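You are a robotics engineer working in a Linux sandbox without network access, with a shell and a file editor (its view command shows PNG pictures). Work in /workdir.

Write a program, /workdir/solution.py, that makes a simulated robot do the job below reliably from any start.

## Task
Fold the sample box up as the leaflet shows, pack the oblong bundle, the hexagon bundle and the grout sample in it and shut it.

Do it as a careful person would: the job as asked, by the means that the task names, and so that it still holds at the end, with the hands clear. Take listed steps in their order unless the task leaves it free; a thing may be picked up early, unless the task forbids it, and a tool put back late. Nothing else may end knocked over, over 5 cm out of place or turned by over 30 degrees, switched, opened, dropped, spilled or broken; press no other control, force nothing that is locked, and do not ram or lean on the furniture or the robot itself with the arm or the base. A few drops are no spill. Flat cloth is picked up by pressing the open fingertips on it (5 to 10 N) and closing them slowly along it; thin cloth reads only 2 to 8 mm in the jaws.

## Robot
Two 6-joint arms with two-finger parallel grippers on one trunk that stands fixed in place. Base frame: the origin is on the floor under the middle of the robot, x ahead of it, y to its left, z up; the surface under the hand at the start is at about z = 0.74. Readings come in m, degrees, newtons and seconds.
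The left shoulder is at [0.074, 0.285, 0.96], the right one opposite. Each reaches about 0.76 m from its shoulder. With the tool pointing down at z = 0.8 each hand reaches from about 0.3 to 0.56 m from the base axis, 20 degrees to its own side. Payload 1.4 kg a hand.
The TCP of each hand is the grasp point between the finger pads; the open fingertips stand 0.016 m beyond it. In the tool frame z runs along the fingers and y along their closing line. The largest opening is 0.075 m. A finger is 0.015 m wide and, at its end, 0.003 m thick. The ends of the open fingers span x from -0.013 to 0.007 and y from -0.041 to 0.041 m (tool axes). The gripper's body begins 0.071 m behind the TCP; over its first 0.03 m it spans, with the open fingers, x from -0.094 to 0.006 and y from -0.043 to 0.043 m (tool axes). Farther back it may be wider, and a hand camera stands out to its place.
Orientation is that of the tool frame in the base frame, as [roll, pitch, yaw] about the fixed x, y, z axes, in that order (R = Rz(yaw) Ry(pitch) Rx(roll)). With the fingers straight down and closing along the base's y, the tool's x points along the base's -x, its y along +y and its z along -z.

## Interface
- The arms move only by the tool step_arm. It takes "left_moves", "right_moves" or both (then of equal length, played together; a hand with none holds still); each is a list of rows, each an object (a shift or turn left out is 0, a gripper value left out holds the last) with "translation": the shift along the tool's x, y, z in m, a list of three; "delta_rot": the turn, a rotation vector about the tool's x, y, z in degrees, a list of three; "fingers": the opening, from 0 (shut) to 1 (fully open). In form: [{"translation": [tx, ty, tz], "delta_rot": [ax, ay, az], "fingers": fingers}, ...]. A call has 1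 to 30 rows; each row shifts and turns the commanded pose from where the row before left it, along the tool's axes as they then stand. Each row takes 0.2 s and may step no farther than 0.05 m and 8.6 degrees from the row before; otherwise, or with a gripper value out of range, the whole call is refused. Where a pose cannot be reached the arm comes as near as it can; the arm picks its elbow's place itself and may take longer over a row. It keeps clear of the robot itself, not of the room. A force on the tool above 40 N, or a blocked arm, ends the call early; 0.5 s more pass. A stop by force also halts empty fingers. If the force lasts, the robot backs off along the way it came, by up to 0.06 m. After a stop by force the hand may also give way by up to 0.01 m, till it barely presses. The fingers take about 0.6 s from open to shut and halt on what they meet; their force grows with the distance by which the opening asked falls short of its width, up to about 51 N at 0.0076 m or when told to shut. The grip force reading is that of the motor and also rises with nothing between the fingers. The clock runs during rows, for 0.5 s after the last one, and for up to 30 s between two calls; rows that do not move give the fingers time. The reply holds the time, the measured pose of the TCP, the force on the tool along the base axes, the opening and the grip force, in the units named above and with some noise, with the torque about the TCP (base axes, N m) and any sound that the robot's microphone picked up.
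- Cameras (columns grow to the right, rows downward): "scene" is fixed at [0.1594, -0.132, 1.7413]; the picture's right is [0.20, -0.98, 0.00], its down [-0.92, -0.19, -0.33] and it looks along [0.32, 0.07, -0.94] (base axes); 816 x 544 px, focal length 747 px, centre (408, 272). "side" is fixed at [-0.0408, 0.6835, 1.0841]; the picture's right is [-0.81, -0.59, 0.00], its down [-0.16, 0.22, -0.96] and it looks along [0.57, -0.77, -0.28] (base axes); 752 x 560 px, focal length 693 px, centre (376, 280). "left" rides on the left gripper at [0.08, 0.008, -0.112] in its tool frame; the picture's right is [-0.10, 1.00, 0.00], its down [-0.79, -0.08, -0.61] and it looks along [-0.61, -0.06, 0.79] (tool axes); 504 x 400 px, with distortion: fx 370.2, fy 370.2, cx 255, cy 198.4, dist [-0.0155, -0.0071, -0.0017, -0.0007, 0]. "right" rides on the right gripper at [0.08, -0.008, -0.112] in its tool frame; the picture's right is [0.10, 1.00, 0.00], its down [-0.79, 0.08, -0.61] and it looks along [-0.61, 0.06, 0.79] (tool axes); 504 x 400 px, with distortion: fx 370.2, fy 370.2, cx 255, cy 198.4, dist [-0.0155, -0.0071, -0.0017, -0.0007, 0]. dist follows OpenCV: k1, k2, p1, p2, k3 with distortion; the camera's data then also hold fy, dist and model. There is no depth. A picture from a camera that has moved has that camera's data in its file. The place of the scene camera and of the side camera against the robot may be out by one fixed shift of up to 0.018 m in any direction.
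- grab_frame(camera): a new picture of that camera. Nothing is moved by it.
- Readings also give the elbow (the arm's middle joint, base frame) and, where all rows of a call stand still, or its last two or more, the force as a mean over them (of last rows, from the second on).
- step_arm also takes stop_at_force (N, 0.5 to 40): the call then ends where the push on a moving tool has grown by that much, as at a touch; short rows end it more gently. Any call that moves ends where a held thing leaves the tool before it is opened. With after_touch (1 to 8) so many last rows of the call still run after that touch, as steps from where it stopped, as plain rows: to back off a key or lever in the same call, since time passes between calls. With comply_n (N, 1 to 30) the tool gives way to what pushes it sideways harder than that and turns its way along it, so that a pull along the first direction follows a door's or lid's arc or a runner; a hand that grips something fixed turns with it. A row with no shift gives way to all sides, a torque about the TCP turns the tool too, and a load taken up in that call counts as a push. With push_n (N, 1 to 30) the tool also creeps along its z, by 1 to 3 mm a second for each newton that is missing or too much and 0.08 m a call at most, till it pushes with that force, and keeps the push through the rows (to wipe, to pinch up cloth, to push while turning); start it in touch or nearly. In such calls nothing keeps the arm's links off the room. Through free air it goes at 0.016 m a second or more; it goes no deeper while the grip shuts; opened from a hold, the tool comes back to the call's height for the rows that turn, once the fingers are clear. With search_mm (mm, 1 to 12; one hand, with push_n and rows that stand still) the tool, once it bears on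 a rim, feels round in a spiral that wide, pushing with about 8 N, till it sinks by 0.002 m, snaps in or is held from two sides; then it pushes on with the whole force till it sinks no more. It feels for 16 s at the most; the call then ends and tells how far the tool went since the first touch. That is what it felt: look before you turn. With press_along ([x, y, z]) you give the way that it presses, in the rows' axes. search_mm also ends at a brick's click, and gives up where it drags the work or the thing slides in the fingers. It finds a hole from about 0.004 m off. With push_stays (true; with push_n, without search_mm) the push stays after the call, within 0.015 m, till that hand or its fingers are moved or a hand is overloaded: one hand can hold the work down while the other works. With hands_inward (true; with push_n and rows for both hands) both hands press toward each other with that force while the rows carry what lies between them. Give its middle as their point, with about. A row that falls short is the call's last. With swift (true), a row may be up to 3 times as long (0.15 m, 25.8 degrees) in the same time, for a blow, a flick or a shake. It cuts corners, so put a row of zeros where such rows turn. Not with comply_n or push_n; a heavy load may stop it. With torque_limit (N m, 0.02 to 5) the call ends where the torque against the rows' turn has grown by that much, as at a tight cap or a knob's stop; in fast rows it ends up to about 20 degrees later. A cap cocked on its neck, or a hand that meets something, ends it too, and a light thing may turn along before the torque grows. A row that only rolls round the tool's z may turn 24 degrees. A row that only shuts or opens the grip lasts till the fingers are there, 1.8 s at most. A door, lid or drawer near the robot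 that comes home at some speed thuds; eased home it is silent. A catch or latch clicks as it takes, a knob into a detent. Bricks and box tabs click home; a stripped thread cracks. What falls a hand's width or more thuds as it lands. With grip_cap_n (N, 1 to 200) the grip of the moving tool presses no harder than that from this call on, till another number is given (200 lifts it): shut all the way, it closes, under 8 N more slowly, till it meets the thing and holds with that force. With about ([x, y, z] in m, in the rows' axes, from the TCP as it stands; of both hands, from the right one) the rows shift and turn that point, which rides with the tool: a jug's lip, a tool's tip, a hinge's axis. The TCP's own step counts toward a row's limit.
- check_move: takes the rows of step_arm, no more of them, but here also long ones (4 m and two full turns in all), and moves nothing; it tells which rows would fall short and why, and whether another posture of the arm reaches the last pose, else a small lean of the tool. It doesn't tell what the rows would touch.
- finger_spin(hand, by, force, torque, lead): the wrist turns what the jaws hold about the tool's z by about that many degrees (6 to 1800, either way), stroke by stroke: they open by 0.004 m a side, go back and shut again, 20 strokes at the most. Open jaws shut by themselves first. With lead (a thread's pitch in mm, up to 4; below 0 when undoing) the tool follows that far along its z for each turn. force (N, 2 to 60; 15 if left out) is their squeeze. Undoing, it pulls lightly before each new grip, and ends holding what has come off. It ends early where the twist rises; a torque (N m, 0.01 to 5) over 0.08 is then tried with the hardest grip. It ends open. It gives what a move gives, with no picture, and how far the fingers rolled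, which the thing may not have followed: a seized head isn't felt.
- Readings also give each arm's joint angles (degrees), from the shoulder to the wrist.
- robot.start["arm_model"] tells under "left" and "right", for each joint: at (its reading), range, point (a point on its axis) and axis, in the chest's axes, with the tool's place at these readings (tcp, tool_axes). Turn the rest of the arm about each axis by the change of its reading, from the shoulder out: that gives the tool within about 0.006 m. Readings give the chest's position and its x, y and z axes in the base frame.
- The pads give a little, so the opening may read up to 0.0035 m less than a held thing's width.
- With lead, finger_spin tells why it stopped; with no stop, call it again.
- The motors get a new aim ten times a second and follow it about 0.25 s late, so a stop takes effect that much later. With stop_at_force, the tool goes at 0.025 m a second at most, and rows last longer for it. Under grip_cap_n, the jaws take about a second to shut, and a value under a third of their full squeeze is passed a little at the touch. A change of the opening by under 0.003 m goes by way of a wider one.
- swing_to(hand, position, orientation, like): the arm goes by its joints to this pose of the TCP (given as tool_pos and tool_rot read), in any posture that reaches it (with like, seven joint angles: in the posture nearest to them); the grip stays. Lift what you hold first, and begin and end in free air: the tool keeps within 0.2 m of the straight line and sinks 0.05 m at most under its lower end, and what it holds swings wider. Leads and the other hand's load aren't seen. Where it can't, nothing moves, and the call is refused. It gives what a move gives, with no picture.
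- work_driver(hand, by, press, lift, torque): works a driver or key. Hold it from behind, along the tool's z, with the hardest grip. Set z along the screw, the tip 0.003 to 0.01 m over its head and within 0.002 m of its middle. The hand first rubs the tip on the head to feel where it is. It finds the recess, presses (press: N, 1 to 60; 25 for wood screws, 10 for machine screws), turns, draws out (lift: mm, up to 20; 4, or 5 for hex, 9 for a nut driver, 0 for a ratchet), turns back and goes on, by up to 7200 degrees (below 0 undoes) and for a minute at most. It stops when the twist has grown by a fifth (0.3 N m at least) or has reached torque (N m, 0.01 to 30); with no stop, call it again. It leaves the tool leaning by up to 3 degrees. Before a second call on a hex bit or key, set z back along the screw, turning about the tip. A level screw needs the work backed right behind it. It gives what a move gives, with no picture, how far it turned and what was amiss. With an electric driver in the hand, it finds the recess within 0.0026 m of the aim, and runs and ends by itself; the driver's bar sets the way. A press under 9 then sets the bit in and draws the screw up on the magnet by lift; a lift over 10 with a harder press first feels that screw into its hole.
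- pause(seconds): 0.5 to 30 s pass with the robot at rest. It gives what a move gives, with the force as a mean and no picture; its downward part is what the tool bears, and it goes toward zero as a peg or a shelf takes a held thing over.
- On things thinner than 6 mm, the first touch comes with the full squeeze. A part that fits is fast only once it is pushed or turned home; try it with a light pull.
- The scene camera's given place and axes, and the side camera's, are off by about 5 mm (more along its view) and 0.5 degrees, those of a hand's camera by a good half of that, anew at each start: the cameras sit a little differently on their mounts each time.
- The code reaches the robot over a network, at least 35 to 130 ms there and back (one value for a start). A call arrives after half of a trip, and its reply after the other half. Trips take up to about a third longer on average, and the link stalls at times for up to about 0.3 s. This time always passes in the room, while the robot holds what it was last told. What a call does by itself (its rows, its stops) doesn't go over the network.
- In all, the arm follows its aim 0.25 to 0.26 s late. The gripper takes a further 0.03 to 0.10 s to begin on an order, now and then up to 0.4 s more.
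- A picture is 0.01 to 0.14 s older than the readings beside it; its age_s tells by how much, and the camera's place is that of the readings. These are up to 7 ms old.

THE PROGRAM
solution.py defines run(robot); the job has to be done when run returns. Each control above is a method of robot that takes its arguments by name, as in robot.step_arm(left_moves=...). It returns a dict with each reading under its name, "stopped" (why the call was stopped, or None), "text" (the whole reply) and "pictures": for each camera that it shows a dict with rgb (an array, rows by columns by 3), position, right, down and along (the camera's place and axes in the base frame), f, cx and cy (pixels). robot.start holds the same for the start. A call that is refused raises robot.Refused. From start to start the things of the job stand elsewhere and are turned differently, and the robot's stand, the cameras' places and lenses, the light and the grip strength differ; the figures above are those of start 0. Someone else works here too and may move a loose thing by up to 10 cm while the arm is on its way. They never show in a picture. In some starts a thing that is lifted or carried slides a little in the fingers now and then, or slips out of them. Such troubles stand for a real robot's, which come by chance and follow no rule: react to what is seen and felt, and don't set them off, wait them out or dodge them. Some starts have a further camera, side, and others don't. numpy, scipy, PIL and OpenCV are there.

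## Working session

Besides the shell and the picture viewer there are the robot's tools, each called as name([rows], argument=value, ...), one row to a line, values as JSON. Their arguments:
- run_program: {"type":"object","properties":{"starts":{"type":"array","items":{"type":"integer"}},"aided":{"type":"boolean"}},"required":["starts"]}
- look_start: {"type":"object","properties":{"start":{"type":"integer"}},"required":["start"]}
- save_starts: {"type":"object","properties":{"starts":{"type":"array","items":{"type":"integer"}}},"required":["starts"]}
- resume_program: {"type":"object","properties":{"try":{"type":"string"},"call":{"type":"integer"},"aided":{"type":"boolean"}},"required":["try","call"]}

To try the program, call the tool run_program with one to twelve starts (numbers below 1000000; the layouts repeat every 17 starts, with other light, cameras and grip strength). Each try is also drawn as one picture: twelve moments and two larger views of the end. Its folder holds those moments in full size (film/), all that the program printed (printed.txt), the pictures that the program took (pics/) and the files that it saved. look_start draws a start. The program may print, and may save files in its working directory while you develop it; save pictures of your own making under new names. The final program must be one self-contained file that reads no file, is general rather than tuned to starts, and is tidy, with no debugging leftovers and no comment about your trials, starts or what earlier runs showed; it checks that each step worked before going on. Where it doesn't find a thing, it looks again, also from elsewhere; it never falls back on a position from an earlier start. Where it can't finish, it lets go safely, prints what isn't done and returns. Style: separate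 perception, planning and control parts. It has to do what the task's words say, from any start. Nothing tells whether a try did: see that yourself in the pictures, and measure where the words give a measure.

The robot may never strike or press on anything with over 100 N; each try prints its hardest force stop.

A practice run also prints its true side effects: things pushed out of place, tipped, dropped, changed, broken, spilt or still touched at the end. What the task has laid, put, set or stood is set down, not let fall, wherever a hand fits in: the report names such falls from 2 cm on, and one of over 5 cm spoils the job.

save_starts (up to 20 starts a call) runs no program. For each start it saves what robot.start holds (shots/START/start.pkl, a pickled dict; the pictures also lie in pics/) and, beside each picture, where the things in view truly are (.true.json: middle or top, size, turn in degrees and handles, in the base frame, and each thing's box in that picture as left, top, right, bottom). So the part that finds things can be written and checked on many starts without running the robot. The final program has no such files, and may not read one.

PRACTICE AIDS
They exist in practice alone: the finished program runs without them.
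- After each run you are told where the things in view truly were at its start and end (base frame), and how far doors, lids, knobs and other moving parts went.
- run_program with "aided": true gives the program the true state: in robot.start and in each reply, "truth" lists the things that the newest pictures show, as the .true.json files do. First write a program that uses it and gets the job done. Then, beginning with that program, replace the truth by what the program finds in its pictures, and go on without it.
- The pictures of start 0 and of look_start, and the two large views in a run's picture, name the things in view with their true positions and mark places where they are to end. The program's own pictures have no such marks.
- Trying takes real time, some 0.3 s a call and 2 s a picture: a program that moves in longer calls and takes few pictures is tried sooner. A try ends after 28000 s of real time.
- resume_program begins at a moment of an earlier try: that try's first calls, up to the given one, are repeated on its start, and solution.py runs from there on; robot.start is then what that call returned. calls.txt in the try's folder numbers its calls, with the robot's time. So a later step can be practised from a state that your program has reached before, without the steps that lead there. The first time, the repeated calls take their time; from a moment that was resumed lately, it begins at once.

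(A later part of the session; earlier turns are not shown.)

```bash
cd /workdir/dev && sed -n 1,400p job.py
```

```text
# ----------------------------------------------------------------------------- the job

class Trouble(Exception):
    """A piece of work went wrong; the hands are to back off before anything else is tried."""


class Surprise(Trouble):
    """Before anything was touched, things turned out to be other than planned."""


class Failure(Exception):
    """The job can't be finished."""


def other(hand):
    return HANDS[hand == "left"]


class Job:
    def __init__(self, robot):
        self.rig = Rig(robot)
        self.belief, self.random = self.rig.belief, np.random.default_rng(1)
        self.eye = np.array(robot.start["pictures"]["scene"]["position"])
        self.things, self.packed, self.loads, self.gripping = {}, {}, {}, set()
        self.table, self.leaflet, self.whim, self.amiss = None, None, 0, False

    def scene(self):
        box = self.belief.box()
        things = {**self.things, **{name: box @ frame for name, frame in self.packed.items()}}
        scene = Scene(self.belief.arms, self.eye, self.table, self.leaflet, things, box, self.belief.angles(), self.whim,
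                      self.rig.bumps)
        return scene.but(loads=dict(self.loads))

    def asking(self):
        """The scene for a plan that is to be carried out: the robot is asked whether its arms may come so near each other."""

        def allows(worker, holder):
            ways = {worker.hand: [*worker.commands[:1]] * (len(holder.commands) - 1) + [*worker.commands],
                    holder.hand: [*holder.commands] + [*holder.commands[-1:]] * (len(worker.commands) - 1)}
            return not self.rig.objects_to({hand: self.belief.box() @ np.array(way) for hand, way in ways.items()}, 10)

        return self.scene().but(allows=allows)

    def ensure(self, what, done, act, creases=(), tries=5):
        """Do a piece of work on these creases until it is seen to be done, going another way after each try that failed."""
        self.rig.bumps = 0
        for self.whim in range(tries):
            try:
                if done():
                    return
                act()
            except Surprise as surprise:
                print("%s: %s" % (what, surprise))
                self.review()
            except Trouble as trouble:
                print("%s: %s" % (what, trouble))
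                self.get_clear()
                self.belief.loosen("box", [8, 8, 2])
                for crease in {*self.belief.springy(), *creases}:
                    self.belief.loosen(crease, 20 if crease in creases else 3)
                self.inspect()
        if not done():
            raise Failure(what)

    def get_clear(self):
        """Put down what is carried, let go of what is held, and take the hands up."""
        for hand in list(self.loads):
            self.set_down(hand)
        for hand in list(self.gripping):
            self.back_off(hand)
        for apart in (0, 0.03, 0.05, 0.05):
            stop = self.back_off(*HANDS, apart=apart)
            if self.rig.unsure and not stop:
                self.rig.regain()
            if not stop and not self.rig.unsure:
                break

    def set_down(self, hand):
        """Lower what a hand carries straight down till it stands, and let it go."""
        tool, load = self.rig.tool(hand), self.loads.pop(hand)
        balls = carried(tool[None], load)[0]
        down = raised(tool, TABLE - (balls[:, 2] - balls[:, 3]).min())
        self.rig.move(0.04, {"stop_at_force": 12}, **{hand: Step(down, -3 * Z)})
        self.back_off(hand)

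    # -- looking

    def survey(self):
        """Find the cameras' true places, the blank, the table and the leaflet; with the hands aside, if need be."""
        pictures = self.rig.robot.start["pictures"]
        for aside in (None, (0.27, 0.3, 1.05), (0.25, 0.42, 1.0)):
            if aside:
                self.rig.move(**{h: pose(aim(-Z, -X), aside * np.array([1, np.sign(BASES[h][1]), 1])) for h in HANDS})
            views = [self.view(camera, None if aside else pictures[camera]) for camera in ("scene", *HANDS)]
            if not aside:
                for view in views[1:]:
                    fit_fingers(self.belief, view, OPEN)
            share, box = find_blank(self.belief, views[0])
            self.belief.reset("box", stand_of(box) * [1000, 1000, 1], [15, 15, 2])
            borne = [fit_box(self.belief, view)[0] for view in views]
            self.report("survey %.2f %s" % (share, borne), 0, None, None)
            if share > 0.4 and borne[0] > 60:
                self.table, self.leaflet = find_site(self.belief, views)
                if self.leaflet is not None:
                    return
        raise Failure("finding the blank and the leaflet")

    def view(self, camera, picture=None):
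        view, box = self.rig.view(camera, picture), self.belief.box()
        arms = [balls[0] for name, hand in self.rig.hands.items() for tool in [self.rig.tool(name)[None]]
                for balls in (hand_balls(tool, hand.width), arm_balls(hand.arm.inverse(tool)[2]))]
        things = [carried((box @ frame)[None], thing_balls(name))[0] for name, frame in self.packed.items()]
        things += [carried(self.rig.tool(hand)[None], load)[0] for hand, load in self.loads.items()]
        things += [carried(frame[None], thing_balls(name))[0] for name, frame in self.things.items() if is_inside(box, frame)]
        view.leave_out(self.belief.camera(view), np.vstack(arms), np.vstack([np.zeros((0, 4)), *things]) + [0, 0, 0, 0.005])
        return view

    def look(self, *hands):
        """Bring the belief about the box up to date from these hands' cameras and the scene camera."""
        self.amiss = follow_box(self.belief, [self.view(camera) for camera in (*hands, "scene")])

    def review(self):
        if self.amiss or self.belief.unsure(5):
            self.inspect()

    def inspect(self):
        """Look at the box from afar with both hands' cameras, and from other sides while some of it stays unclear."""
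        tried = []
        for _ in range(3):
            middles = np.array([corners.mean(0) for corners in self.belief.shape()])
            unsure = middles[EDGES.family(self.belief.unsure(5))]
            target = apply(self.belief.box(), np.vstack([middles[:1], unsure if len(unsure) else middles]).mean(0))
            scene, goals, avoid = self.scene(), {}, None
            for hand in HANDS[::1 if target[1] > 0 else -1]:
                watch = plan_watch(scene, hand, self.belief.mount(hand), target, self.rig.tool(hand), avoid, tried)
                if watch is not None:
                    goals[hand], avoid = watch, scene.balls(hand, watch[None], OPEN)[0]
            tried += goals.values()
            try:
                self.travel(dict.fromkeys(goals, OPEN), **goals)
            except Trouble as trouble:
                print("looking at the box: %s" % trouble)
                self.get_clear()
            self.look(*HANDS)
            if not self.amiss and not self.belief.unsure(5):
                return
        for crease in self.belief.unsure(5):
            self.belief.reset(crease, self.belief.angle(crease), 4.9)

    def spot(self, view, name, around=None, reach=0.45, base=TABLE):
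        """Find a thing in a view, near a place or anywhere; tells whether it was seen."""
        score, frame = find_thing(self.belief, view, name, np.array([0.5, -0.1, 0]) if around is None else around, reach, base)
        others = [np.linalg.norm((frame - known)[:2, 3]) for k, known in self.things.items() if k != name]
        self.trace_thing(view, name, score, frame)
        expected = around is not None and np.linalg.norm(frame[:2, 3] - around[:2]) < 0.015
        if score < (0.3 if expected else 0.68) or min(others, default=1) < 0.04 or self.scene().on_table(frame[:3, 3]) < -0.01:
            return False
        if name in self.things:
            turned = rotvec(frame[:3, :3] @ self.things[name][:3, :3].T)[2]
            frame[:3, :3] = turn(Z, 0 if name == "grout sample" else wrap(2 * turned) / 2) @ self.things[name][:3, :3]
        self.things[name] = frame
        return True

    def search(self, *names):
        """Look for things from above and, if need be, with a hand's camera from one place after another."""
        for target in (None, (0.45, -0.25), (0.35, -0.12), (0.58, -0.15), (0.4, -0.42), (0.55, 0.05), (0.35, 0.2)):
            missing = [name for name in names if name not in self.things and name not in self.packed]
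            if not missing:
                return
            hand = "right" if target is None or target[1] < 0.1 else "left"
            if target is not None:
                balls = self.scene().balls(other(hand), self.rig.tool(other(hand))[None], OPEN)[0]
                watch = plan_watch(self.scene(), hand, self.belief.mount(hand), np.array([*target, TABLE]), self.rig.tool(hand), balls)
                if watch is None:
                    continue
                self.travel({hand: OPEN}, **{hand: watch})
            for view in map(self.rig.view, (hand, "scene")):
                missing = [name for name in missing if not self.spot(view, name)]
        if missing:
            raise Trouble("the " + missing[0] + " is not to be seen")

    # -- moving

    def step(self, tool, force=NONE, width=None, at=(0, 0, TIP)):
        """A step given in the box frame."""
        box = self.belief.box()
        return Step(box @ tool, box[:3, :3] @ force, at, None if width is None else width / OPEN)

    def move(self, speed, options=None, **ways):
        stop = self.rig.move(speed, options, **ways)
        if stop:
            raise Trouble("a move was stopped: " + stop)

    def travel(self, widths, **goals):
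        """Take the hands through free air to these poses in the base frame, with these openings."""
        for hand in set(goals) - set(self.loads):
            scene = self.scene()
            if min(scene.room(hand, scene.balls(hand, self.rig.tool(hand)[None], self.rig.hands[hand].width))) < 0.004:
                if self.back_off(hand, least=0.035):
                    raise Trouble("the hand is not free")
        now = {h: self.rig.tool(h) for h in HANDS}
        opened = {h: max(widths.get(h, 0), self.rig.hands[h].width) for h in HANDS}
        ways = next((ways for ways in plan_travel(self.scene(), now, goals, opened, self.random) if not self.rig.objects_to(ways)), None)
        if ways is None:
            raise Trouble("no free way")
        self.move(0.22, **{h: [Step(T, fingers=widths[h] / OPEN if h in widths else None) for T in way]
                           for h, way in ways.items()})
        for hand in goals:
            self.rig.learn_friction(hand)

    def go_alone(self, option, width, target):
        """One hand goes to where its work begins; the other gets out of the way and watches."""
        idle, box = other(option.hand), self.belief.box()
        watch = plan_watch(self.scene(), idle, self.belief.mount(idle), apply(box, target), self.rig.tool(idle), option.sweeps)
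        if watch is None:
            raise Trouble("no place for the idle hand")
        self.travel({option.hand: width, idle: OPEN}, **{option.hand: box @ option.keys[0], idle: watch})
        self.confirm(idle, option.hand)

    def confirm(self, *hands):
        """Look again before touching the box: the plan holds only if it still stands about as it did."""
        stand, shape = stand_of(self.belief.box()), np.vstack(self.belief.shape())
        self.look(*hands)
        if np.linalg.norm((stand_of(self.belief.box()) - stand) * [1, 1, 0.002]) > 0.025:
            raise Surprise("the box is not where it was")
        if np.linalg.norm(np.vstack(self.belief.shape()) - shape, axis=1).max() > 0.016:
            raise Surprise("the box is not bent as it seemed")

    def expect(self, angles, spread):
        for crease, angle in angles.items():
            self.belief.reset(crease, angle, spread)

    def back_off(self, *hands, least=0.025, apart=0.0):
        """Ease off and rise, straight up or so far away from the other hand."""
        ways, tools = {}, {hand: self.rig.tool(hand) for hand in HANDS}
        up = max(least, *(TABLE + HOVER - apply(tools[hand], [0, 0, TIP])[2] for hand in hands))
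        for hand in hands:
            away = unit((apply(tools[hand], -0.1 * Z) - apply(tools[other(hand)], -0.1 * Z)) * [1, 1, 0] + 0.2 * BASES[hand] * Y)
            eased = Step(tools[hand], fingers=min(self.rig.hands[hand].width / OPEN + 0.3, 1) if hand in self.gripping else None)
            ways[hand] = [eased] * 3 + [Step(shifted(tools[hand], up * Z * (tools[hand][2, 3] < 1.05) + apart * away))]
        self.gripping -= set(hands)
        return self.rig.move(0.12, {"grip_cap_n": 200}, **ways)

    # -- folding

    def lift(self, crease):
        """Stand across the crease, nip the flat panel's cut edge and roll it up, so that a finger fits under it."""
        fold, (cost, option) = FOLDS[crease], plan_lift(self.scene(), crease)
        self.report("lift " + crease, cost, option, None)
        if option is None:
            raise Trouble("no way to lift the " + crease)
        hand, level = option.hand, turn(np.cross(fold.outward, Z), 3) @ option.keys[1][:3, :3]
        inner = np.array([0, -np.sign(level[:, 1] @ fold.outward) * OPEN / 2, TIP])

        def stand(roll, width, press=0.0, up=0.0, asked=None, spread=0.0):
            tool = straddling(level, fold.outward, option.made_of + up * Z, roll, width)
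            return self.step(tool, -press * Z, asked, inner * [1, width / OPEN * (1 - 2 * spread), 1])

        def nip(press):
            self.move(0.03, **{hand: [stand(-3, OPEN, up=-0.003), stand(-3, OPEN, press, spread=0.2)]})
            self.gripping.add(hand)
            self.move(0.03, {"grip_cap_n": 16}, **{hand: [stand(-3, 0.069, press, asked=0.048, spread=0.2)] * 6})
            self.move(0.1, **{hand: [stand(fold.roll, 0.066, press)] * 3})
            self.check("rolled")
            caught = self.rig.hands[hand].width > 0.0495 and self.rig.hands[hand].squeeze > 2.5
            if caught:
                self.rig.wait(3)
            self.move(0.1, {"grip_cap_n": 200}, **{hand: [stand(fold.roll, 0.066, 10, asked=OPEN), stand(fold.roll, OPEN)]})
            self.gripping.discard(hand)
            return caught

        self.go_alone(option, OPEN, fold.edge)
        self.move(0.12, **{hand: stand(-3, OPEN, up=0.014)})
        self.look(hand)
        press = NIP_PRESS
        for nips in range(4):
            self.move(0.12, **{hand: stand(-3, OPEN, up=0.014)})
            self.rig.settle(hand)
            try:
                caught = nip(press)
            except Trouble as trouble:
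                if "force" not in str(trouble):
                    raise
                caught, press = False, press - 4
            self.move(0.1, {"grip_cap_n": 200}, **{hand: stand(10, OPEN, up=0.035, asked=OPEN)})
            self.gripping.discard(hand)
            self.expect({"top": 4} if crease == "front" else {}, 2)
            self.expect({fold.panel: 9 + 7 * caught}, 11)
            self.belief.loosen("box", [2, 2, 0.7])
            self.look(hand, other(hand))
            unsure = fold.panel in self.belief.unsure(5)
            if nips > 0 if unsure else not is_flat(self.belief.angles(), crease, 0.019 if crease == "front" else 0.013):
                break
        self.back_off(hand)
        self.review()

    def raise_edge(self, crease):
        self.arrange(crease, lambda scene: plan_lift(scene, crease)[0], 1.0)
        self.lift(crease)

    def take_hold(self, worker, holder, width=0.0, press=True):
        box = self.belief.box()
        self.travel({worker.hand: width, holder.hand: 0.0}, **{option.hand: box @ option.keys[0] for option in (worker, holder)})
        self.confirm(worker.hand, holder.hand)
        down = holder.keys[1]
        self.move(0.12, **{holder.hand: self.step(raised(down, 0.012)), worker.hand: self.step(worker.keys[0])})
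        self.move(0.04, **{holder.hand: [self.step(raised(down, -0.003)), self.step(down, -HOLD_PRESS * Z)] if press else
                           [self.step(down), self.step(holder.keys[2])]})

    def stroke(self, speed, worker, holder, steps, lax=False):
        """The worker goes through these steps, or with lax as far as it can; the holder bears most of their sideways push."""
        ways = {worker.hand: steps}
        if holder:
            held = self.rig.hands[holder.hand].last
            ways[holder.hand] = [Step(held.tool, step.force * [-0.75, -0.75, 0] + held.force[2] * Z) for step in steps]
        for _ in range(4):
            stop = self.rig.move(speed, **ways)
            if not stop or lax and "left the tool" not in stop:
                return
            if "left the tool" not in stop and "force on the tool" not in stop:
                break
            ways = {hand: way[-1:] for hand, way in ways.items()}
        raise Trouble("a move was stopped: " + stop)

    def drive(self, worker, holder, steps, along, stride=0.012, most=13.0, extra=NONE):
        """Work along the steps stride by stride, adding to their force whatever keeps the hand on its way."""
        hand, along = worker.hand, self.belief.box()[:3, :3] @ along
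        points = np.array([apply(step.tool, step.at) for step in steps])
        moves = np.diff(points, axis=0)
        way = np.r_[0, np.cumsum(np.linalg.norm(moves, axis=1) + 1e-5)]
        goal, off, stays = 0.0, 0.0, 0
        for _ in range(int(2.5 * way[-1] / stride) + 6):
            goal = min(goal + max(stride - 1.5 * max(off - 0.003, 0), 0.2 * stride), way[-1])
            i = min(np.searchsorted(way, goal, "right") - 1, len(moves) - 1)
            step = steps[i].toward(steps[i + 1], (goal - way[i]) / (way[i + 1] - way[i]))
            step.force = step.force + extra
            if np.linalg.norm(step.force) > most:
                if goal > 0.85 * way[-1]:
                    break
                raise Trouble("the card does not give")
            self.stroke(0.06, worker, holder, [step])
            miss = self.rig.miss(hand, step.at)
            miss -= along * np.clip(miss @ along, -0.01, 0.01)
            off, stays = np.linalg.norm(miss), stays + (goal == way[-1])
            self.trace(goal, way[-1], off, step, hand)
            if stays and off < 0.002 + 0.001 * stays:
                break
            extra = extra + 0.7 * self.rig.hands[hand].force_for(miss * max(1 - 0.0015 / off, 0))
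            aside = extra - unit(moves[i] + 1e-9) * (unit(moves[i] + 1e-9) @ extra)
            extra = extra - aside * max(1 - 2.5 / (np.linalg.norm(aside) + 1e-9), 0)
        return self.rig.hands[hand].last, extra

    def come_beside(self, worker, holder, first, away):
        """Bring the worker down a little away from its first step, gently where the table is near."""
        outside = shifted(first.tool, self.belief.box()[:3, :3] @ away)
        self.stroke(0.12, worker, holder, [Step(raised(outside, 0.014))])
        self.stroke(0.03, worker, holder, [Step(outside)])
        self.check("outside")
        self.stroke(0.05, worker, holder, [first])

    def sweep(self, fold, worker, holder, now, over, seconds, most):
        """Push the panel round to this angle, keep it there a while, and ease it back. Tells the angles it is left at."""
        axes, place, start = worker.keys[1][None, :3, :3], np.array([worker.made_of]), now[fold.crease]
        depth = min(fold.depth, fold.corner(now, 0.0)[2] - 0.001)
        states = fold.states(now, over, int((over - start) / 9) + 2)
        steps = [self.step(tool_poses(axes, fold.tips(axes, state, place, depth))[0], fold.push(state, start, fold.ramp(axes)[0]))
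                 for state in states]
        steps[0].force = self.belief.box()[:3, :3] @ (-2.0 * fold.outward - 0.5 * Z)
        self.come_beside(worker, holder, steps[0], fold.berth(now)[0] * fold.outward)
        last, _ = self.drive(worker, holder, steps, fold.along, most=most)
        self.check("over")
        if seconds:
            self.rig.wait(seconds)
        rest = max(start, 0.58 * over - 7)
        eased = [i for i in range(len(states) - 2, -1, -1) if states[i + 1][fold.crease] > rest - 7]
        self.stroke(0.08, worker, holder, [Step(steps[i].tool, unit(steps[i].force + 1e-9) * np.linalg.norm(last.force) *
                                                0.8 * (i - eased[-1]) / len(eased)) for i in eased])
        return {**now, fold.crease: rest}

    def let_go(self, worker, holder):
        if self.back_off(worker.hand) or self.back_off(holder.hand):
            self.back_off(*HANDS)
        self.belief.loosen("box", [3, 3, 1])

    def fold(self, crease, over, seconds, most=11.5):
        fold = FOLDS[crease]
        self.arrange(crease, lambda scene: folding_cost(scene, crease, over), 2.0)
        for _ in range(2):
            if is_flat(self.belief.angles(), crease):
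                self.lift(crease)
                self.whim += is_flat(self.belief.angles(), crease)
        now = self.belief.angles()
        if is_flat(now, crease):
            raise Trouble("its edge did not come up")
        cost, worker, holder = plan_fold(self.asking(), crease, fold.states(now, over, 5))
        self.report(crease, cost, worker, holder)
        if worker is None:
            raise Trouble("no way to reach the " + crease)
```

```bash
cd /workdir/dev && sed -n 400,720p job.py; cat devh.py devj.py
```

```text
            raise Trouble("no way to reach the " + crease)
        self.take_hold(worker, holder)
        now = self.belief.angles()
        if fold.corner(now, 0.0)[2] < fold.depth + 0.004 and over > 90:
            now = self.sweep(fold, worker, holder, now, 62, 0, most)
        self.expect({crease: self.sweep(fold, worker, holder, now, over, seconds, most)[crease]}, 9)
        for name in fold.family[1:]:
            self.expect({name: -22 if "ear" in name else now[name]}, 14 if "ear" in name else 8 if name == "inner" else 3.5)
        self.let_go(worker, holder)
        self.inspect()

    def turn_ear(self, ear):
        """Pinch an ear, turn it as far as the wrist goes, and leave its side upright."""
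        self.arrange(ear, lambda scene: plan_ear(scene, ear)[0], 1.5)
        cost, worker, holder, lead, goal = plan_ear(self.asking(), ear)
        self.report(ear + " %d lead %d" % (goal, lead), cost, worker, holder)
        if worker is None:
            raise Trouble("no way to reach the " + ear)
        self.take_hold(worker, holder, ear_jaws(lead))
        (axes, spot), first = worker.made_of, self.belief.angle(ear) + lead
        self.shut_on(worker)
        held = lambda state, moment=0.0: self.step(pinching(axes, panel_frames(state)[ear], spot), moment * panel_frames(state)[ear][:3, 2])
        self.stroke(0.12, worker, holder, [held(state, 1.0) for state in ear_states(ear, first, goal, 12)[1:]])
        self.check("turned")
        self.rig.wait(7)
        rest = {ear: 0.6 * goal - 1, PANELS[ear][0]: 90}
        self.stroke(0.12, worker, holder, [held({**rest, ear: (goal + rest[ear]) / 2}), held(rest)])
        self.check("back")
        self.open_off(worker.hand)
        self.expect({ear: rest[ear]}, 4)
        self.belief.loosen(PANELS[ear][0], 2)
        self.let_go(worker, holder)
        self.look(worker.hand, holder.hand)
        self.review()

    def lift_lid(self):
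        """Pinch the flap and lift the lid by it, till the back wall's crease stays bent."""
        self.arrange("lid", lambda scene: plan_lid_lift(scene)[0], 1.6)
        cost, worker, holder = plan_lid_lift(self.asking())
        self.report("lid lift", cost, worker, holder)
        if worker is None:
            raise Trouble("no way to lift the lid")
        self.take_hold(worker, holder, JAWS)
        (axes, spot), states = worker.made_of, lifting_states(self.belief.angles(), 9)
        self.shut_on(worker)
        steps = [self.step(pinching(axes, panel_frames(state)["flap"], spot), 1.2 * panel_frames(state)["lid"][:3, 2]) for state in states]
        self.stroke(0.1, worker, holder, steps[1:])
        self.check("lifted")
        self.rig.wait(2)
        self.stroke(0.1, worker, holder, [Step(step.tool) for step in steps[-2:2:-1]])
        self.open_off(worker.hand)
        self.expect({"back": 18, "lid": 2, "flap": self.belief.angle("flap")}, 5.5)
        self.let_go(worker, holder)
        self.inspect()

    def raise_lid(self):
        """Push the lid up from behind till it stays standing."""
        self.arrange("shut", shutting_cost, 1.8)
        fold, (cost, worker) = FOLDS["back"], plan_raise(self.scene())
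        self.report("raise", cost, worker, None)
        if worker is None:
            raise Trouble("no way to raise the lid")
        self.go_alone(worker, 0.0, 0.1 * Y)
        axes, place, now = worker.keys[1][None, :3, :3], np.array([worker.made_of]), self.belief.angles()
        at = lambda state, force=NONE: self.step(tool_poses(axes, fold.tips(axes, state, place, fold.depth))[0], force)
        steps = [at(state, fold.push(state, now["back"], 90)) for state in raising_states(now, 5)]
        self.come_beside(worker, None, steps[0], fold.berth(now)[0] * fold.outward)
        self.drive(worker, None, steps, X, 0.015, 12)
        self.check("over")
        self.rig.wait(6)
        self.stroke(0.08, worker, None, [at({**now, "back": back, "lid": lid}) for back, lid in ((78, 33), (62, 24), (48, 12))])
        self.back_off(worker.hand, least=0.05)
        self.expect(RAISED, 7)
        self.belief.loosen("box", [4, 4, 1.5])
        self.inspect()

    def tuck(self):
        """Pull the lid over, tuck its flap in behind the front wall and press the lid home; the flap's spring keeps it shut."""
        self.arrange("shut", lambda scene: plan_tuck(scene)[0], 2.0)
        cost, worker, holder = plan_tuck(self.asking())
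        self.report("tuck", cost, worker, holder)
        if worker is None:
            raise Trouble("no way to shut the lid")
        self.go_alone(worker, OPEN, 0.03 * Z)
        level, place = worker.made_of
        stages, rear = tuck_stations(level[None], np.array([place]), self.belief.angles()), np.sign(level[1, 1])

        def steps(stations, finger):
            return [self.step(tools[0], force, width, (0, finger * width / 2, TIP)) for tools, width, force, _ in stations]

        pull = steps(stages[0], rear)
        self.stroke(0.08, worker, None, [Step(shifted(pull[0].tool, self.belief.box()[:3, :3] @ [0, 0.006, up])) for up in (0.04, 0)])
        self.drive(worker, None, pull, X, 0.015, 10)
        self.expect({name: stages[0][-1][3][name] for name in LOWERED}, 3)
        self.belief.loosen("box", [3, 3, 1])
        self.check("over")
        self.travel({holder.hand: 0.0}, **{holder.hand: self.belief.box() @ holder.keys[0]})
        self.look(holder.hand, worker.hand)
        self.move(0.1, **{holder.hand: self.step(holder.keys[1])})
        self.move(0.03, **{holder.hand: self.step(holder.keys[2])})
        if stages[1]:
            tuck = steps(stages[1], -rear)
            self.stroke(0.05, worker, holder, tuck[:1])
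            self.drive(worker, holder, tuck, X, 0.007, 16)
            self.check("tucked")
        press = steps(stages[2], rear)
        self.stroke(0.04, worker, holder, press[:1])
        self.drive(worker, holder, press, X, 0.008, 14, -2 * Z)
        self.check("pressed")
        self.rig.wait(10)
        self.back_off(worker.hand, least=0.11)
        self.stroke(0.05, holder, None, [self.step(holder.keys[1])])
        self.back_off(holder.hand, least=0.09)
        self.expect({"back": 88, "lid": 94}, 4)
        self.expect({"flap": 86}, SURE)
        self.belief.loosen("box", [4, 4, 1.5])
        self.inspect()

    def shut(self):
        if self.belief.angle("back") + self.belief.angle("lid") < 68:
            self.raise_lid()
        self.tuck()

    def arrange(self, work, cost_of, good):
        """Slide the box to where this piece of work can be done, unless it can be done where it stands."""
        for _ in range(2):
            stand = plan_stand(self.scene(), work, cost_of, good)
            if stand is None:
                return
            goal = standing(stand)[0]
            for _ in range(3):
                if self.slide(goal) == 1:
                    break
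            good += 1.5

    def slide(self, far_goal):
        """Take the box by a standing wall and slide it toward this pose; tells what share of the way one grip served for."""
        for share in (1, 0.6, 0.35):
            goal = blend(self.belief.box(), far_goal, share)
            cost, option = plan_slide(self.scene(), goal)
            if option is not None:
                break
        else:
            raise Trouble("no way to slide the box")
        self.report("slide %s %s" % (stand_of(goal) * [100, 100, 1], share), cost, option, None)
        self.go_alone(option, JAWS, option.keys[1][:3, 3])
        self.shut_on(option)
        box, hand = self.belief.box(), option.hand
        held = inv(box) @ self.rig.hands[hand].last.tool
        self.move(0.08, **{hand: [blend(box, goal, share) @ held for share in np.linspace(0, 1, 9)[1:]]})
        self.belief.get("box")[:] += [*(1000 * (goal - box)[:2, 3]), rotvec(goal[:3, :3] @ box[:3, :3].T)[2]]
        self.open_off(hand)
        self.belief.loosen("box", [5, 5, 2])
        self.look(hand, other(hand))
        self.review()
        return share

    def shut_on(self, option):
        """Come down over a standing panel with the jaws ajar and shut them on it."""
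        hand, (above, around, held) = option.hand, option.keys[:3]
        self.move(0.08, **{hand: [self.step(above), self.step(around)]})
        self.rig.settle(hand, within=0.002)
        self.gripping.add(hand)
        self.move(0.05, {"grip_cap_n": 30}, **{hand: [self.step(around, width=self.rig.hands[hand].width)] + [self.step(held, width=0.0)] * 4})
        self.check("pinched")
        if self.rig.hands[hand].width < 0.001:
            raise Trouble("the card is not between the fingers")

    def open_off(self, hand, back=0.04):
        last = self.rig.hands[hand].last
        opened = Step(last.tool, fingers=0.022 / OPEN)
        self.move(0.1, {"grip_cap_n": 200}, **{hand: [Step(last.tool), opened, opened, opened, Step(last.tool @ pose(p=-back * Z))]})
        self.gripping.discard(hand)

    def roll_front(self):
        """Press the inner wall over the ears, and nip it down against the front wall till its tabs click."""
        self.arrange("roll", lambda scene: plan_roll(scene)[0], 1.0)
        cost, worker, holder = plan_roll(self.asking())
        self.report("roll", cost, worker, holder)
        if worker is None:
            raise Trouble("no way to reach the front wall")
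        level, place = worker.made_of
        stations = roll_stations(level[None], np.array([place]), self.belief.angles())
        self.take_hold(worker, holder, stations[0][1])
        steps = [self.step(tools[0], force, width, (0, np.sign(level[1, 1]) * width / 2, TIP))
                 for tools, width, force, _ in stations]
        self.come_beside(worker, holder, steps[0], -0.014 * Y)
        clicks = self.rig.clicks
        self.drive(worker, holder, steps[:-2], X, 0.009, 20)
        self.check("tucked")
        nipped = steps[-1].tool
        self.gripping.add(worker.hand)
        self.stroke(0.06, worker, holder, [Step(nipped, -3 * Z, fingers=0.0105 / OPEN)] * 3)
        self.check("closed")
        ridge = bearing(level[None], np.array([place]))[0]
        self.stroke(0.06, worker, holder, [self.step(raised(ridge, 0.008), -2 * Z, at=RAIL)])
        for press in (19, 24, 24, 27, 24, 27):
            for load, width in ((press, 0.0105), (press, 0), (4, 0)):
                if self.rig.clicks < clicks + 2 and (load > 4 or self.rig.hands[worker.hand].width > 0.009):
                    self.stroke(0.04, worker, holder, [self.step(ridge, -load * Z, width, RAIL)] * 3, lax=True)
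                    self.check("borne" if width else "squeezed")
        self.expect(*((LATCHED, 3) if self.rig.clicks > clicks else (dict(zip(CHAIN, (50, 33, 70))), 12)))
        self.stroke(0.08, worker, holder, [Step(self.rig.hands[worker.hand].last.tool, fingers=0.03 / OPEN)] * 3)
        self.gripping.discard(worker.hand)
        self.let_go(worker, holder)
        self.inspect()

    def lock_front(self):
        """With its tabs in their slots, the front wall holds its ears and the sides square."""
        square = {**LATCHED, "near": 90, "far": 90, "near front ear": 88, "far front ear": 88}
        self.expect(square, 1)
        self.belief.locked.update(square)

    # -- the loose things

    def carry(self, name, plan):
        """Pick a thing up and set it down as planned."""
        cost, pick, put = plan
        self.report("carry " + name, cost, None, None)
        if pick is None:
            raise Trouble("no way to carry it")
        hand, planned, size = pick.hand, self.things[name], ITEMS[name][1]
        pick.sweeps = np.vstack([pick.balls, put.balls])
        self.go_alone(pick, OPEN, NONE)
        if not self.spot(self.rig.view(hand), name, planned[:3, 3], 0.06):
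            del self.things[name]
            raise Surprise("it is not where it was")
        change = inv(planned) @ self.things[name]
        if np.linalg.norm(change[:2, 3]) > 0.022 or abs(rotvec(change[:3, :3])[2]) > 15:
            raise Surprise("it has been moved")
        tool = self.things.pop(name) @ pick.made_of
        self.move(0.12, **{hand: [drawn_back(tool), blend(drawn_back(tool), tool, 0.6)]})
        self.move(0.05, **{hand: tool})
        self.rig.settle(hand, within=0.002)
        self.gripping.add(hand)
        self.move(0.1, {"grip_cap_n": 200}, **{hand: [Step(tool, fingers=0.0)] * 5})
        self.check("taken")
        self.feel_thing(hand, size)
        self.loads[hand] = carried(inv(pick.made_of)[None], thing_balls(name))[0]
        self.move(0.1, **{hand: drawn_back(tool)})
        self.feel_thing(hand, size)
        self.travel({}, **{hand: self.belief.box() @ put.keys[0]})
        self.feel_thing(hand, size)
        self.look(hand, other(hand))
        self.move(0.1, **{hand: self.step(put.keys[0])})
        self.rig.settle(hand, within=0.002)
        self.move(0.06, **{hand: self.step(raised(put.keys[2], 0.012))})
        self.rig.settle(hand, within=0.002)
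        down = self.step(put.keys[2], -3 * Z)
        self.move(0.03, **{hand: [self.step(raised(put.keys[2], -0.002)), down]})
        self.check("put")
        ajar = Step(down.tool, fingers=(size + 0.01) / OPEN)
        self.move(0.08, **{hand: [ajar] * 4 + [self.step(raised(put.keys[2], HOVER))]})
        self.gripping.discard(hand)
        del self.loads[hand]
        self.things[name] = self.belief.box() @ put.made_of
        return hand

    def feel_thing(self, hand, size):
        if abs(self.rig.hands[hand].width - size + 0.001) > 0.0045:
            raise Trouble("it is not between the fingers")

    def in_the_way(self, name):
        return np.linalg.norm(self.things[name][:2, 3] - WORK_MIDDLE) < 0.35

    def clear_room(self):
        """Move the things that lie where the box is to be folded."""
        parked = set()

        def park():
            self.search(*ITEMS)
            plans = {name: plan_parking(self.scene(), name) for name in ITEMS if name not in parked and self.in_the_way(name)}
            name = min(plans, key=lambda name: plans[name][0], default=None)
            if name is None or plans[name][1] is None:
                parked.update(ITEMS)
            else:
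                self.carry(name, plans[name])
                parked.add(name)

        self.ensure("moving the samples aside", lambda: len(parked) == len(ITEMS), park, tries=9)

    def pack(self, name):
        self.search(name)
        plan = plan_packing(self.scene(), name)
        if plan[0] > 2.5:
            self.carry(name, plan_parking(self.scene(), name))
            self.arrange("pack", lambda scene: plan_packing(scene, name)[0], 1.5)
            plan = plan_packing(self.scene(), name)
        hand = self.carry(name, plan)
        put = self.things.pop(name)
        if not any(self.spot(self.rig.view(camera), name, put[:3, 3], 0.05, TABLE + CARD) for camera in (hand, "scene", other(hand))):
            self.inspect()
            self.search(name)
        if is_inside(self.belief.box(), self.things[name]):
            self.packed[name] = inv(self.belief.box()) @ self.things.pop(name)

    # -- the whole job

    def do_all(self):
        angle, sides = self.belief.angle, ("near", "far")
        self.survey()
        self.clear_room()
        for side in sorted(sides, key=lambda side: folding_cost(self.scene(), side, 162)):
            self.ensure("the %s side" % side, lambda: angle(side) > 81.5, lambda: self.fold(side, 162, 10, 18), FOLDS[side].family, 6)
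        self.ensure("the front wall's edge", lambda: not is_flat(self.belief.angles(), "front"), lambda: self.raise_edge("front"), ["inner"])
        for ear in [side + end for end in (" front ear", " back ear") for side in sides]:
            self.ensure("the " + ear, lambda: angle(ear) > 72, lambda: self.turn_ear(ear), [ear])
        for ear in ("near front ear", "far front ear"):
            self.ensure("the " + ear, lambda: angle(ear) > 76, lambda: self.turn_ear(ear), [ear])
        self.ensure("the front wall", lambda: angle("front") > 24, lambda: self.fold("front", 72, 0), CHAIN)
        self.ensure("the inner wall", lambda: sum(map(angle, CHAIN)) > 255, self.roll_front, CHAIN)
        self.lock_front()
        for wing in ("far wing", "near wing"):
            self.ensure("the " + wing, lambda: angle(wing) > 88, lambda: self.fold(wing, 162, 8, 14), [wing])
        self.ensure("the flap", lambda: angle("flap") > 46, lambda: self.fold("flap", 112, 5, 16), ["flap"])
        self.ensure("the back wall", lambda: angle("back") + 0.7 * angle("lid") > 11, self.lift_lid, LID_CHAIN)
        self.ensure("the back wall", lambda: angle("back") > 28, lambda: self.fold("back", 82, 8), LID_CHAIN)
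        for name in ITEMS:
            self.ensure("packing the " + name, lambda: name in self.packed, lambda: self.pack(name), tries=6)
        self.ensure("shutting the lid", lambda: angle("back") + angle("lid") > 168, self.shut, LID_CHAIN)

import pickle, time, gzip
np.set_printoptions(precision=1,suppress=True,linewidth=200)
LOG=open('log.txt','w',buffering=1)
def print(*a): LOG.write(' '.join(map(str,a))+'\n')
TN={'front wall':'front','wall top':'top','inner wall':'inner','back wall':'back','lid flap':'flap','lid':'lid'}
for a,b in(('left','near'),('right','far')): TN.update({a+' side':b,a+' front ear':b+' front ear',a+' back ear':b+' back ear',a+' lid wing':b+' wing'})
CALLS=open('calls.pkl','wb')
class Spy:
    """dev wrapper: counts calls, keeps truth and a record"""
    def __init__(s,robot):
        s.robot=robot;s.start=robot.start;s.Refused=robot.Refused;s.n=0;s.T={};s.fresh={};s.r=robot.start;s.note(robot.start);s.rig=None;s.pics=0
    def note(s,r):
        s.fresh={}
        for t in r.get('truth') or []:
            n=t['name'].replace('sample box ','');s.T[TN.get(n,n)]=t;s.fresh[TN.get(n,n)]=t
    def __getattr__(s,k):
        def f(**kw):
            r=getattr(s.robot,k)(**kw);s.n+=1
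            if r.get('pictures'): s.note(r)
            if 'time_s' in r: s.r=r;pickle.dump((s.n,k,kw,{a:b for a,b in r.items() if a not in('pictures','text')}),CALLS);CALLS.flush()
            known=('time_s','tool_pos','tool_rot','force','torque','width','joint','elbow','chest','taken','stops so far','hardest press')
            extra=[l for l in r['text'].split('\n') if not any(k in l.split(':')[0] for k in known)]
            if k=='check_move' and 'fall short' not in r['text']: extra=[]
            if extra or r.get('stopped'): print('  >>',s.n,extra)
            return r
        return f
def status(rig,tag='',*hands):
    B=inv(rig.belief.box())
    for h in hands or HANDS:
        H=rig.hands[h]
        if H.last is None: continue
        print(f"{rig.robot.n} t={rig.robot.r['time_s']} {tag} {h[0]} tip",1000*apply(B@rig.tool(h),[0,0,TIP]),'miss',1000*B[:3,:3]@rig.miss(h),'dq',H.aimed-H.joints,'F',B[:3,:3]@H.force,'w %.1f'%(1000*H.width))
def overlay(belief,view):
    im=view.rgb.copy();o=Outline(belief,view,belief.mean,~EDGES.family(()))
    for p,r in zip(o.pixels,o.rim): cv2.circle(im,tuple(np.round(p).astype(int).tolist()),0,(255,0,0) if r else (0,255,255),-1)
    return im
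LAST=[]
def TRACE(*a): LAST[:]=a
short=lambda c:''.join(w[0] for w in c.split()) if ' ' in c else c
def record(rig,views,before,T):
    spy=rig.robot;b=rig.belief
    for v in views: cv2.imwrite(f'o{spy.n:04d}_{v.name}.jpg',overlay(b,v)[...,::-1],[cv2.IMWRITE_JPEG_QUALITY,92])
    pickle.dump(dict(views=[{**{k:x for k,x in v.__dict__.items() if k in('name','joints','rgb','given','f','centre','focal','dist','size')},'kind':np.int8(v.kind),'table':v.table,'cast':rig.casts[v.name]} for v in views],before=before,after=(b.mean,b.cov),truth=T,locked=set(b.locked),mounts=b.mounts),gzip.open(f'w{spy.n:04d}.pkl.gz','wb',1))
    t=T.get('sample box');box=''
    if t:
        e=b.get('box')-[*1000*np.array(t['centre'][:2]),t['yaw']];box='box %d %d %d'%tuple(np.round(e))+(' TILT %d'%t['tilt'] if t['tilt']>1 else '')
    ang=' '.join(f"{short(c)}={b.angle(c):.0f}"+(f"/{T[c]['now']:.0f}" if c in T else '')+('~%d'%b.spread(c)[0] if b.spread(c)>5 else '') for c in CREASES if before[1][b.part[c],b.part[c]]>2.9**2 or c in T and abs(T[c]['now']-b.angle(c))>(6 if c in b.locked else 4))
    print(spy.n,'LOOK',''.join(v.name[0] for v in views),' '.join('%d-%d'%p for p in zip(*LAST[1])),('AMISS %.1f'%LAST[0] if LAST[0]>1 else '')+'*'*(LAST[2]-1),box,ang)

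def say(o):
    if o is None: return '-'
    R=o.keys[1][:3,:3];return f"{o.hand[0]} c={o.cost:.2f} at={np.round(np.array(o.made_of[1] if isinstance(o.made_of,tuple) else o.made_of)*1000)} tilt={tilt_of(R):.0f} az={np.degrees(np.arctan2(-R[1,2],-R[0,2])):.0f} x={np.degrees(np.arctan2(R[1,0],R[0,0])):.0f}"
import os,glob
class Dev(Job):
    def __init__(s,robot):
        spy=Spy(robot);Job.__init__(s,spy);s.spy=spy;s.seen=[];s.T={}
    def view(s,*a):
        v=Job.view(s,*a);s.seen.append(v);s.T.update(s.spy.fresh);return v
    def look(s,*c):
        s.seen,s.T,before=[],{},(s.belief.mean.copy(),s.belief.cov.copy());Job.look(s,*c);record(s.rig,s.seen,before,s.T)
    def trace_thing(s,v,n,q,F):
        t=s.spy.fresh.get(n);print('  SPOT',v.name,n[0],'%.2f'%q,(1000*F[:2,3]).round(),t and ((1000*(F[:2,3]-t['centre'][:2])).round(),round(wrap(2*(rotvec(F[:3,:3])[2]-t['yaw']))/2)))
    quiet=('down','nipped','held','outside')
    def check(s,tag):
        if tag in s.quiet: return
        T={}
        if s.spy.start.get('truth') and tag in('tucked','closed','squeezed','pressed','over'):
            for h in HANDS: s.rig.view(h);T.update(s.spy.fresh)
        print('  CHECK',s.spy.n,tag,' '.join(f"{short(k)}={t['now']:.0f}" for k,t in sorted(T.items()) if k in CREASES and abs(t['now']-s.belief.angle(k))>2),s.rig.clicks,*(f'{h[0]}: w={1000*s.rig.hands[h].width:.1f} miss={(1000*s.belief.box()[:3,:3].T@s.rig.miss(h)).round()}' for h in HANDS if s.rig.hands[h].last and s.rig.tool(h)[2,3]<TABLE+.1))
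    watch=()
    def trace(s,goal,end,lag,step,h):
        if not s.watch: return
        R=s.belief.box()[:3,:3].T;n=s.spy.n;T={}
        for c in (h,other(h)):
            if all(k in T for k in s.watch): break
            s.rig.view(c);T.update(s.spy.fresh)
        I=lambda v:' '.join('%.0f'%x for x in v)
        print(f'   {n} {goal*1000:.0f}/{end*1000:.0f} at',I(1000*apply(inv(s.belief.box())@s.rig.tool(h),step.at)),'FF',R@step.force,'miss',I(1000*R@s.rig.miss(h,step.at)),'w%.0f'%(1000*s.rig.hands[h].width),'|',I(T.get(k,{}).get('now',np.nan) for k in s.watch))
    def tuck(s):
        s.watch=('flap','lid','back') if s.spy.start.get('truth') else ()
        try: Job.tuck(s)
        finally: s.watch=()
    def report(s,c,cost,w,h): print('PLAN',s.spy.n,c,'%.2f'%cost,say(w),'|',say(h))
    def ensure(s,what,*a,**k):
        try: Job.ensure(s,what,*a,**k)
        finally: print('DONE',what,s.spy.n,'t=%d'%s.spy.r['time_s'],'cpu=%d'%time.process_time())
def run(robot):
    j=Dev(robot)
    try: j.do_all()
    except Failure as e: print('FAILURE',e)
```

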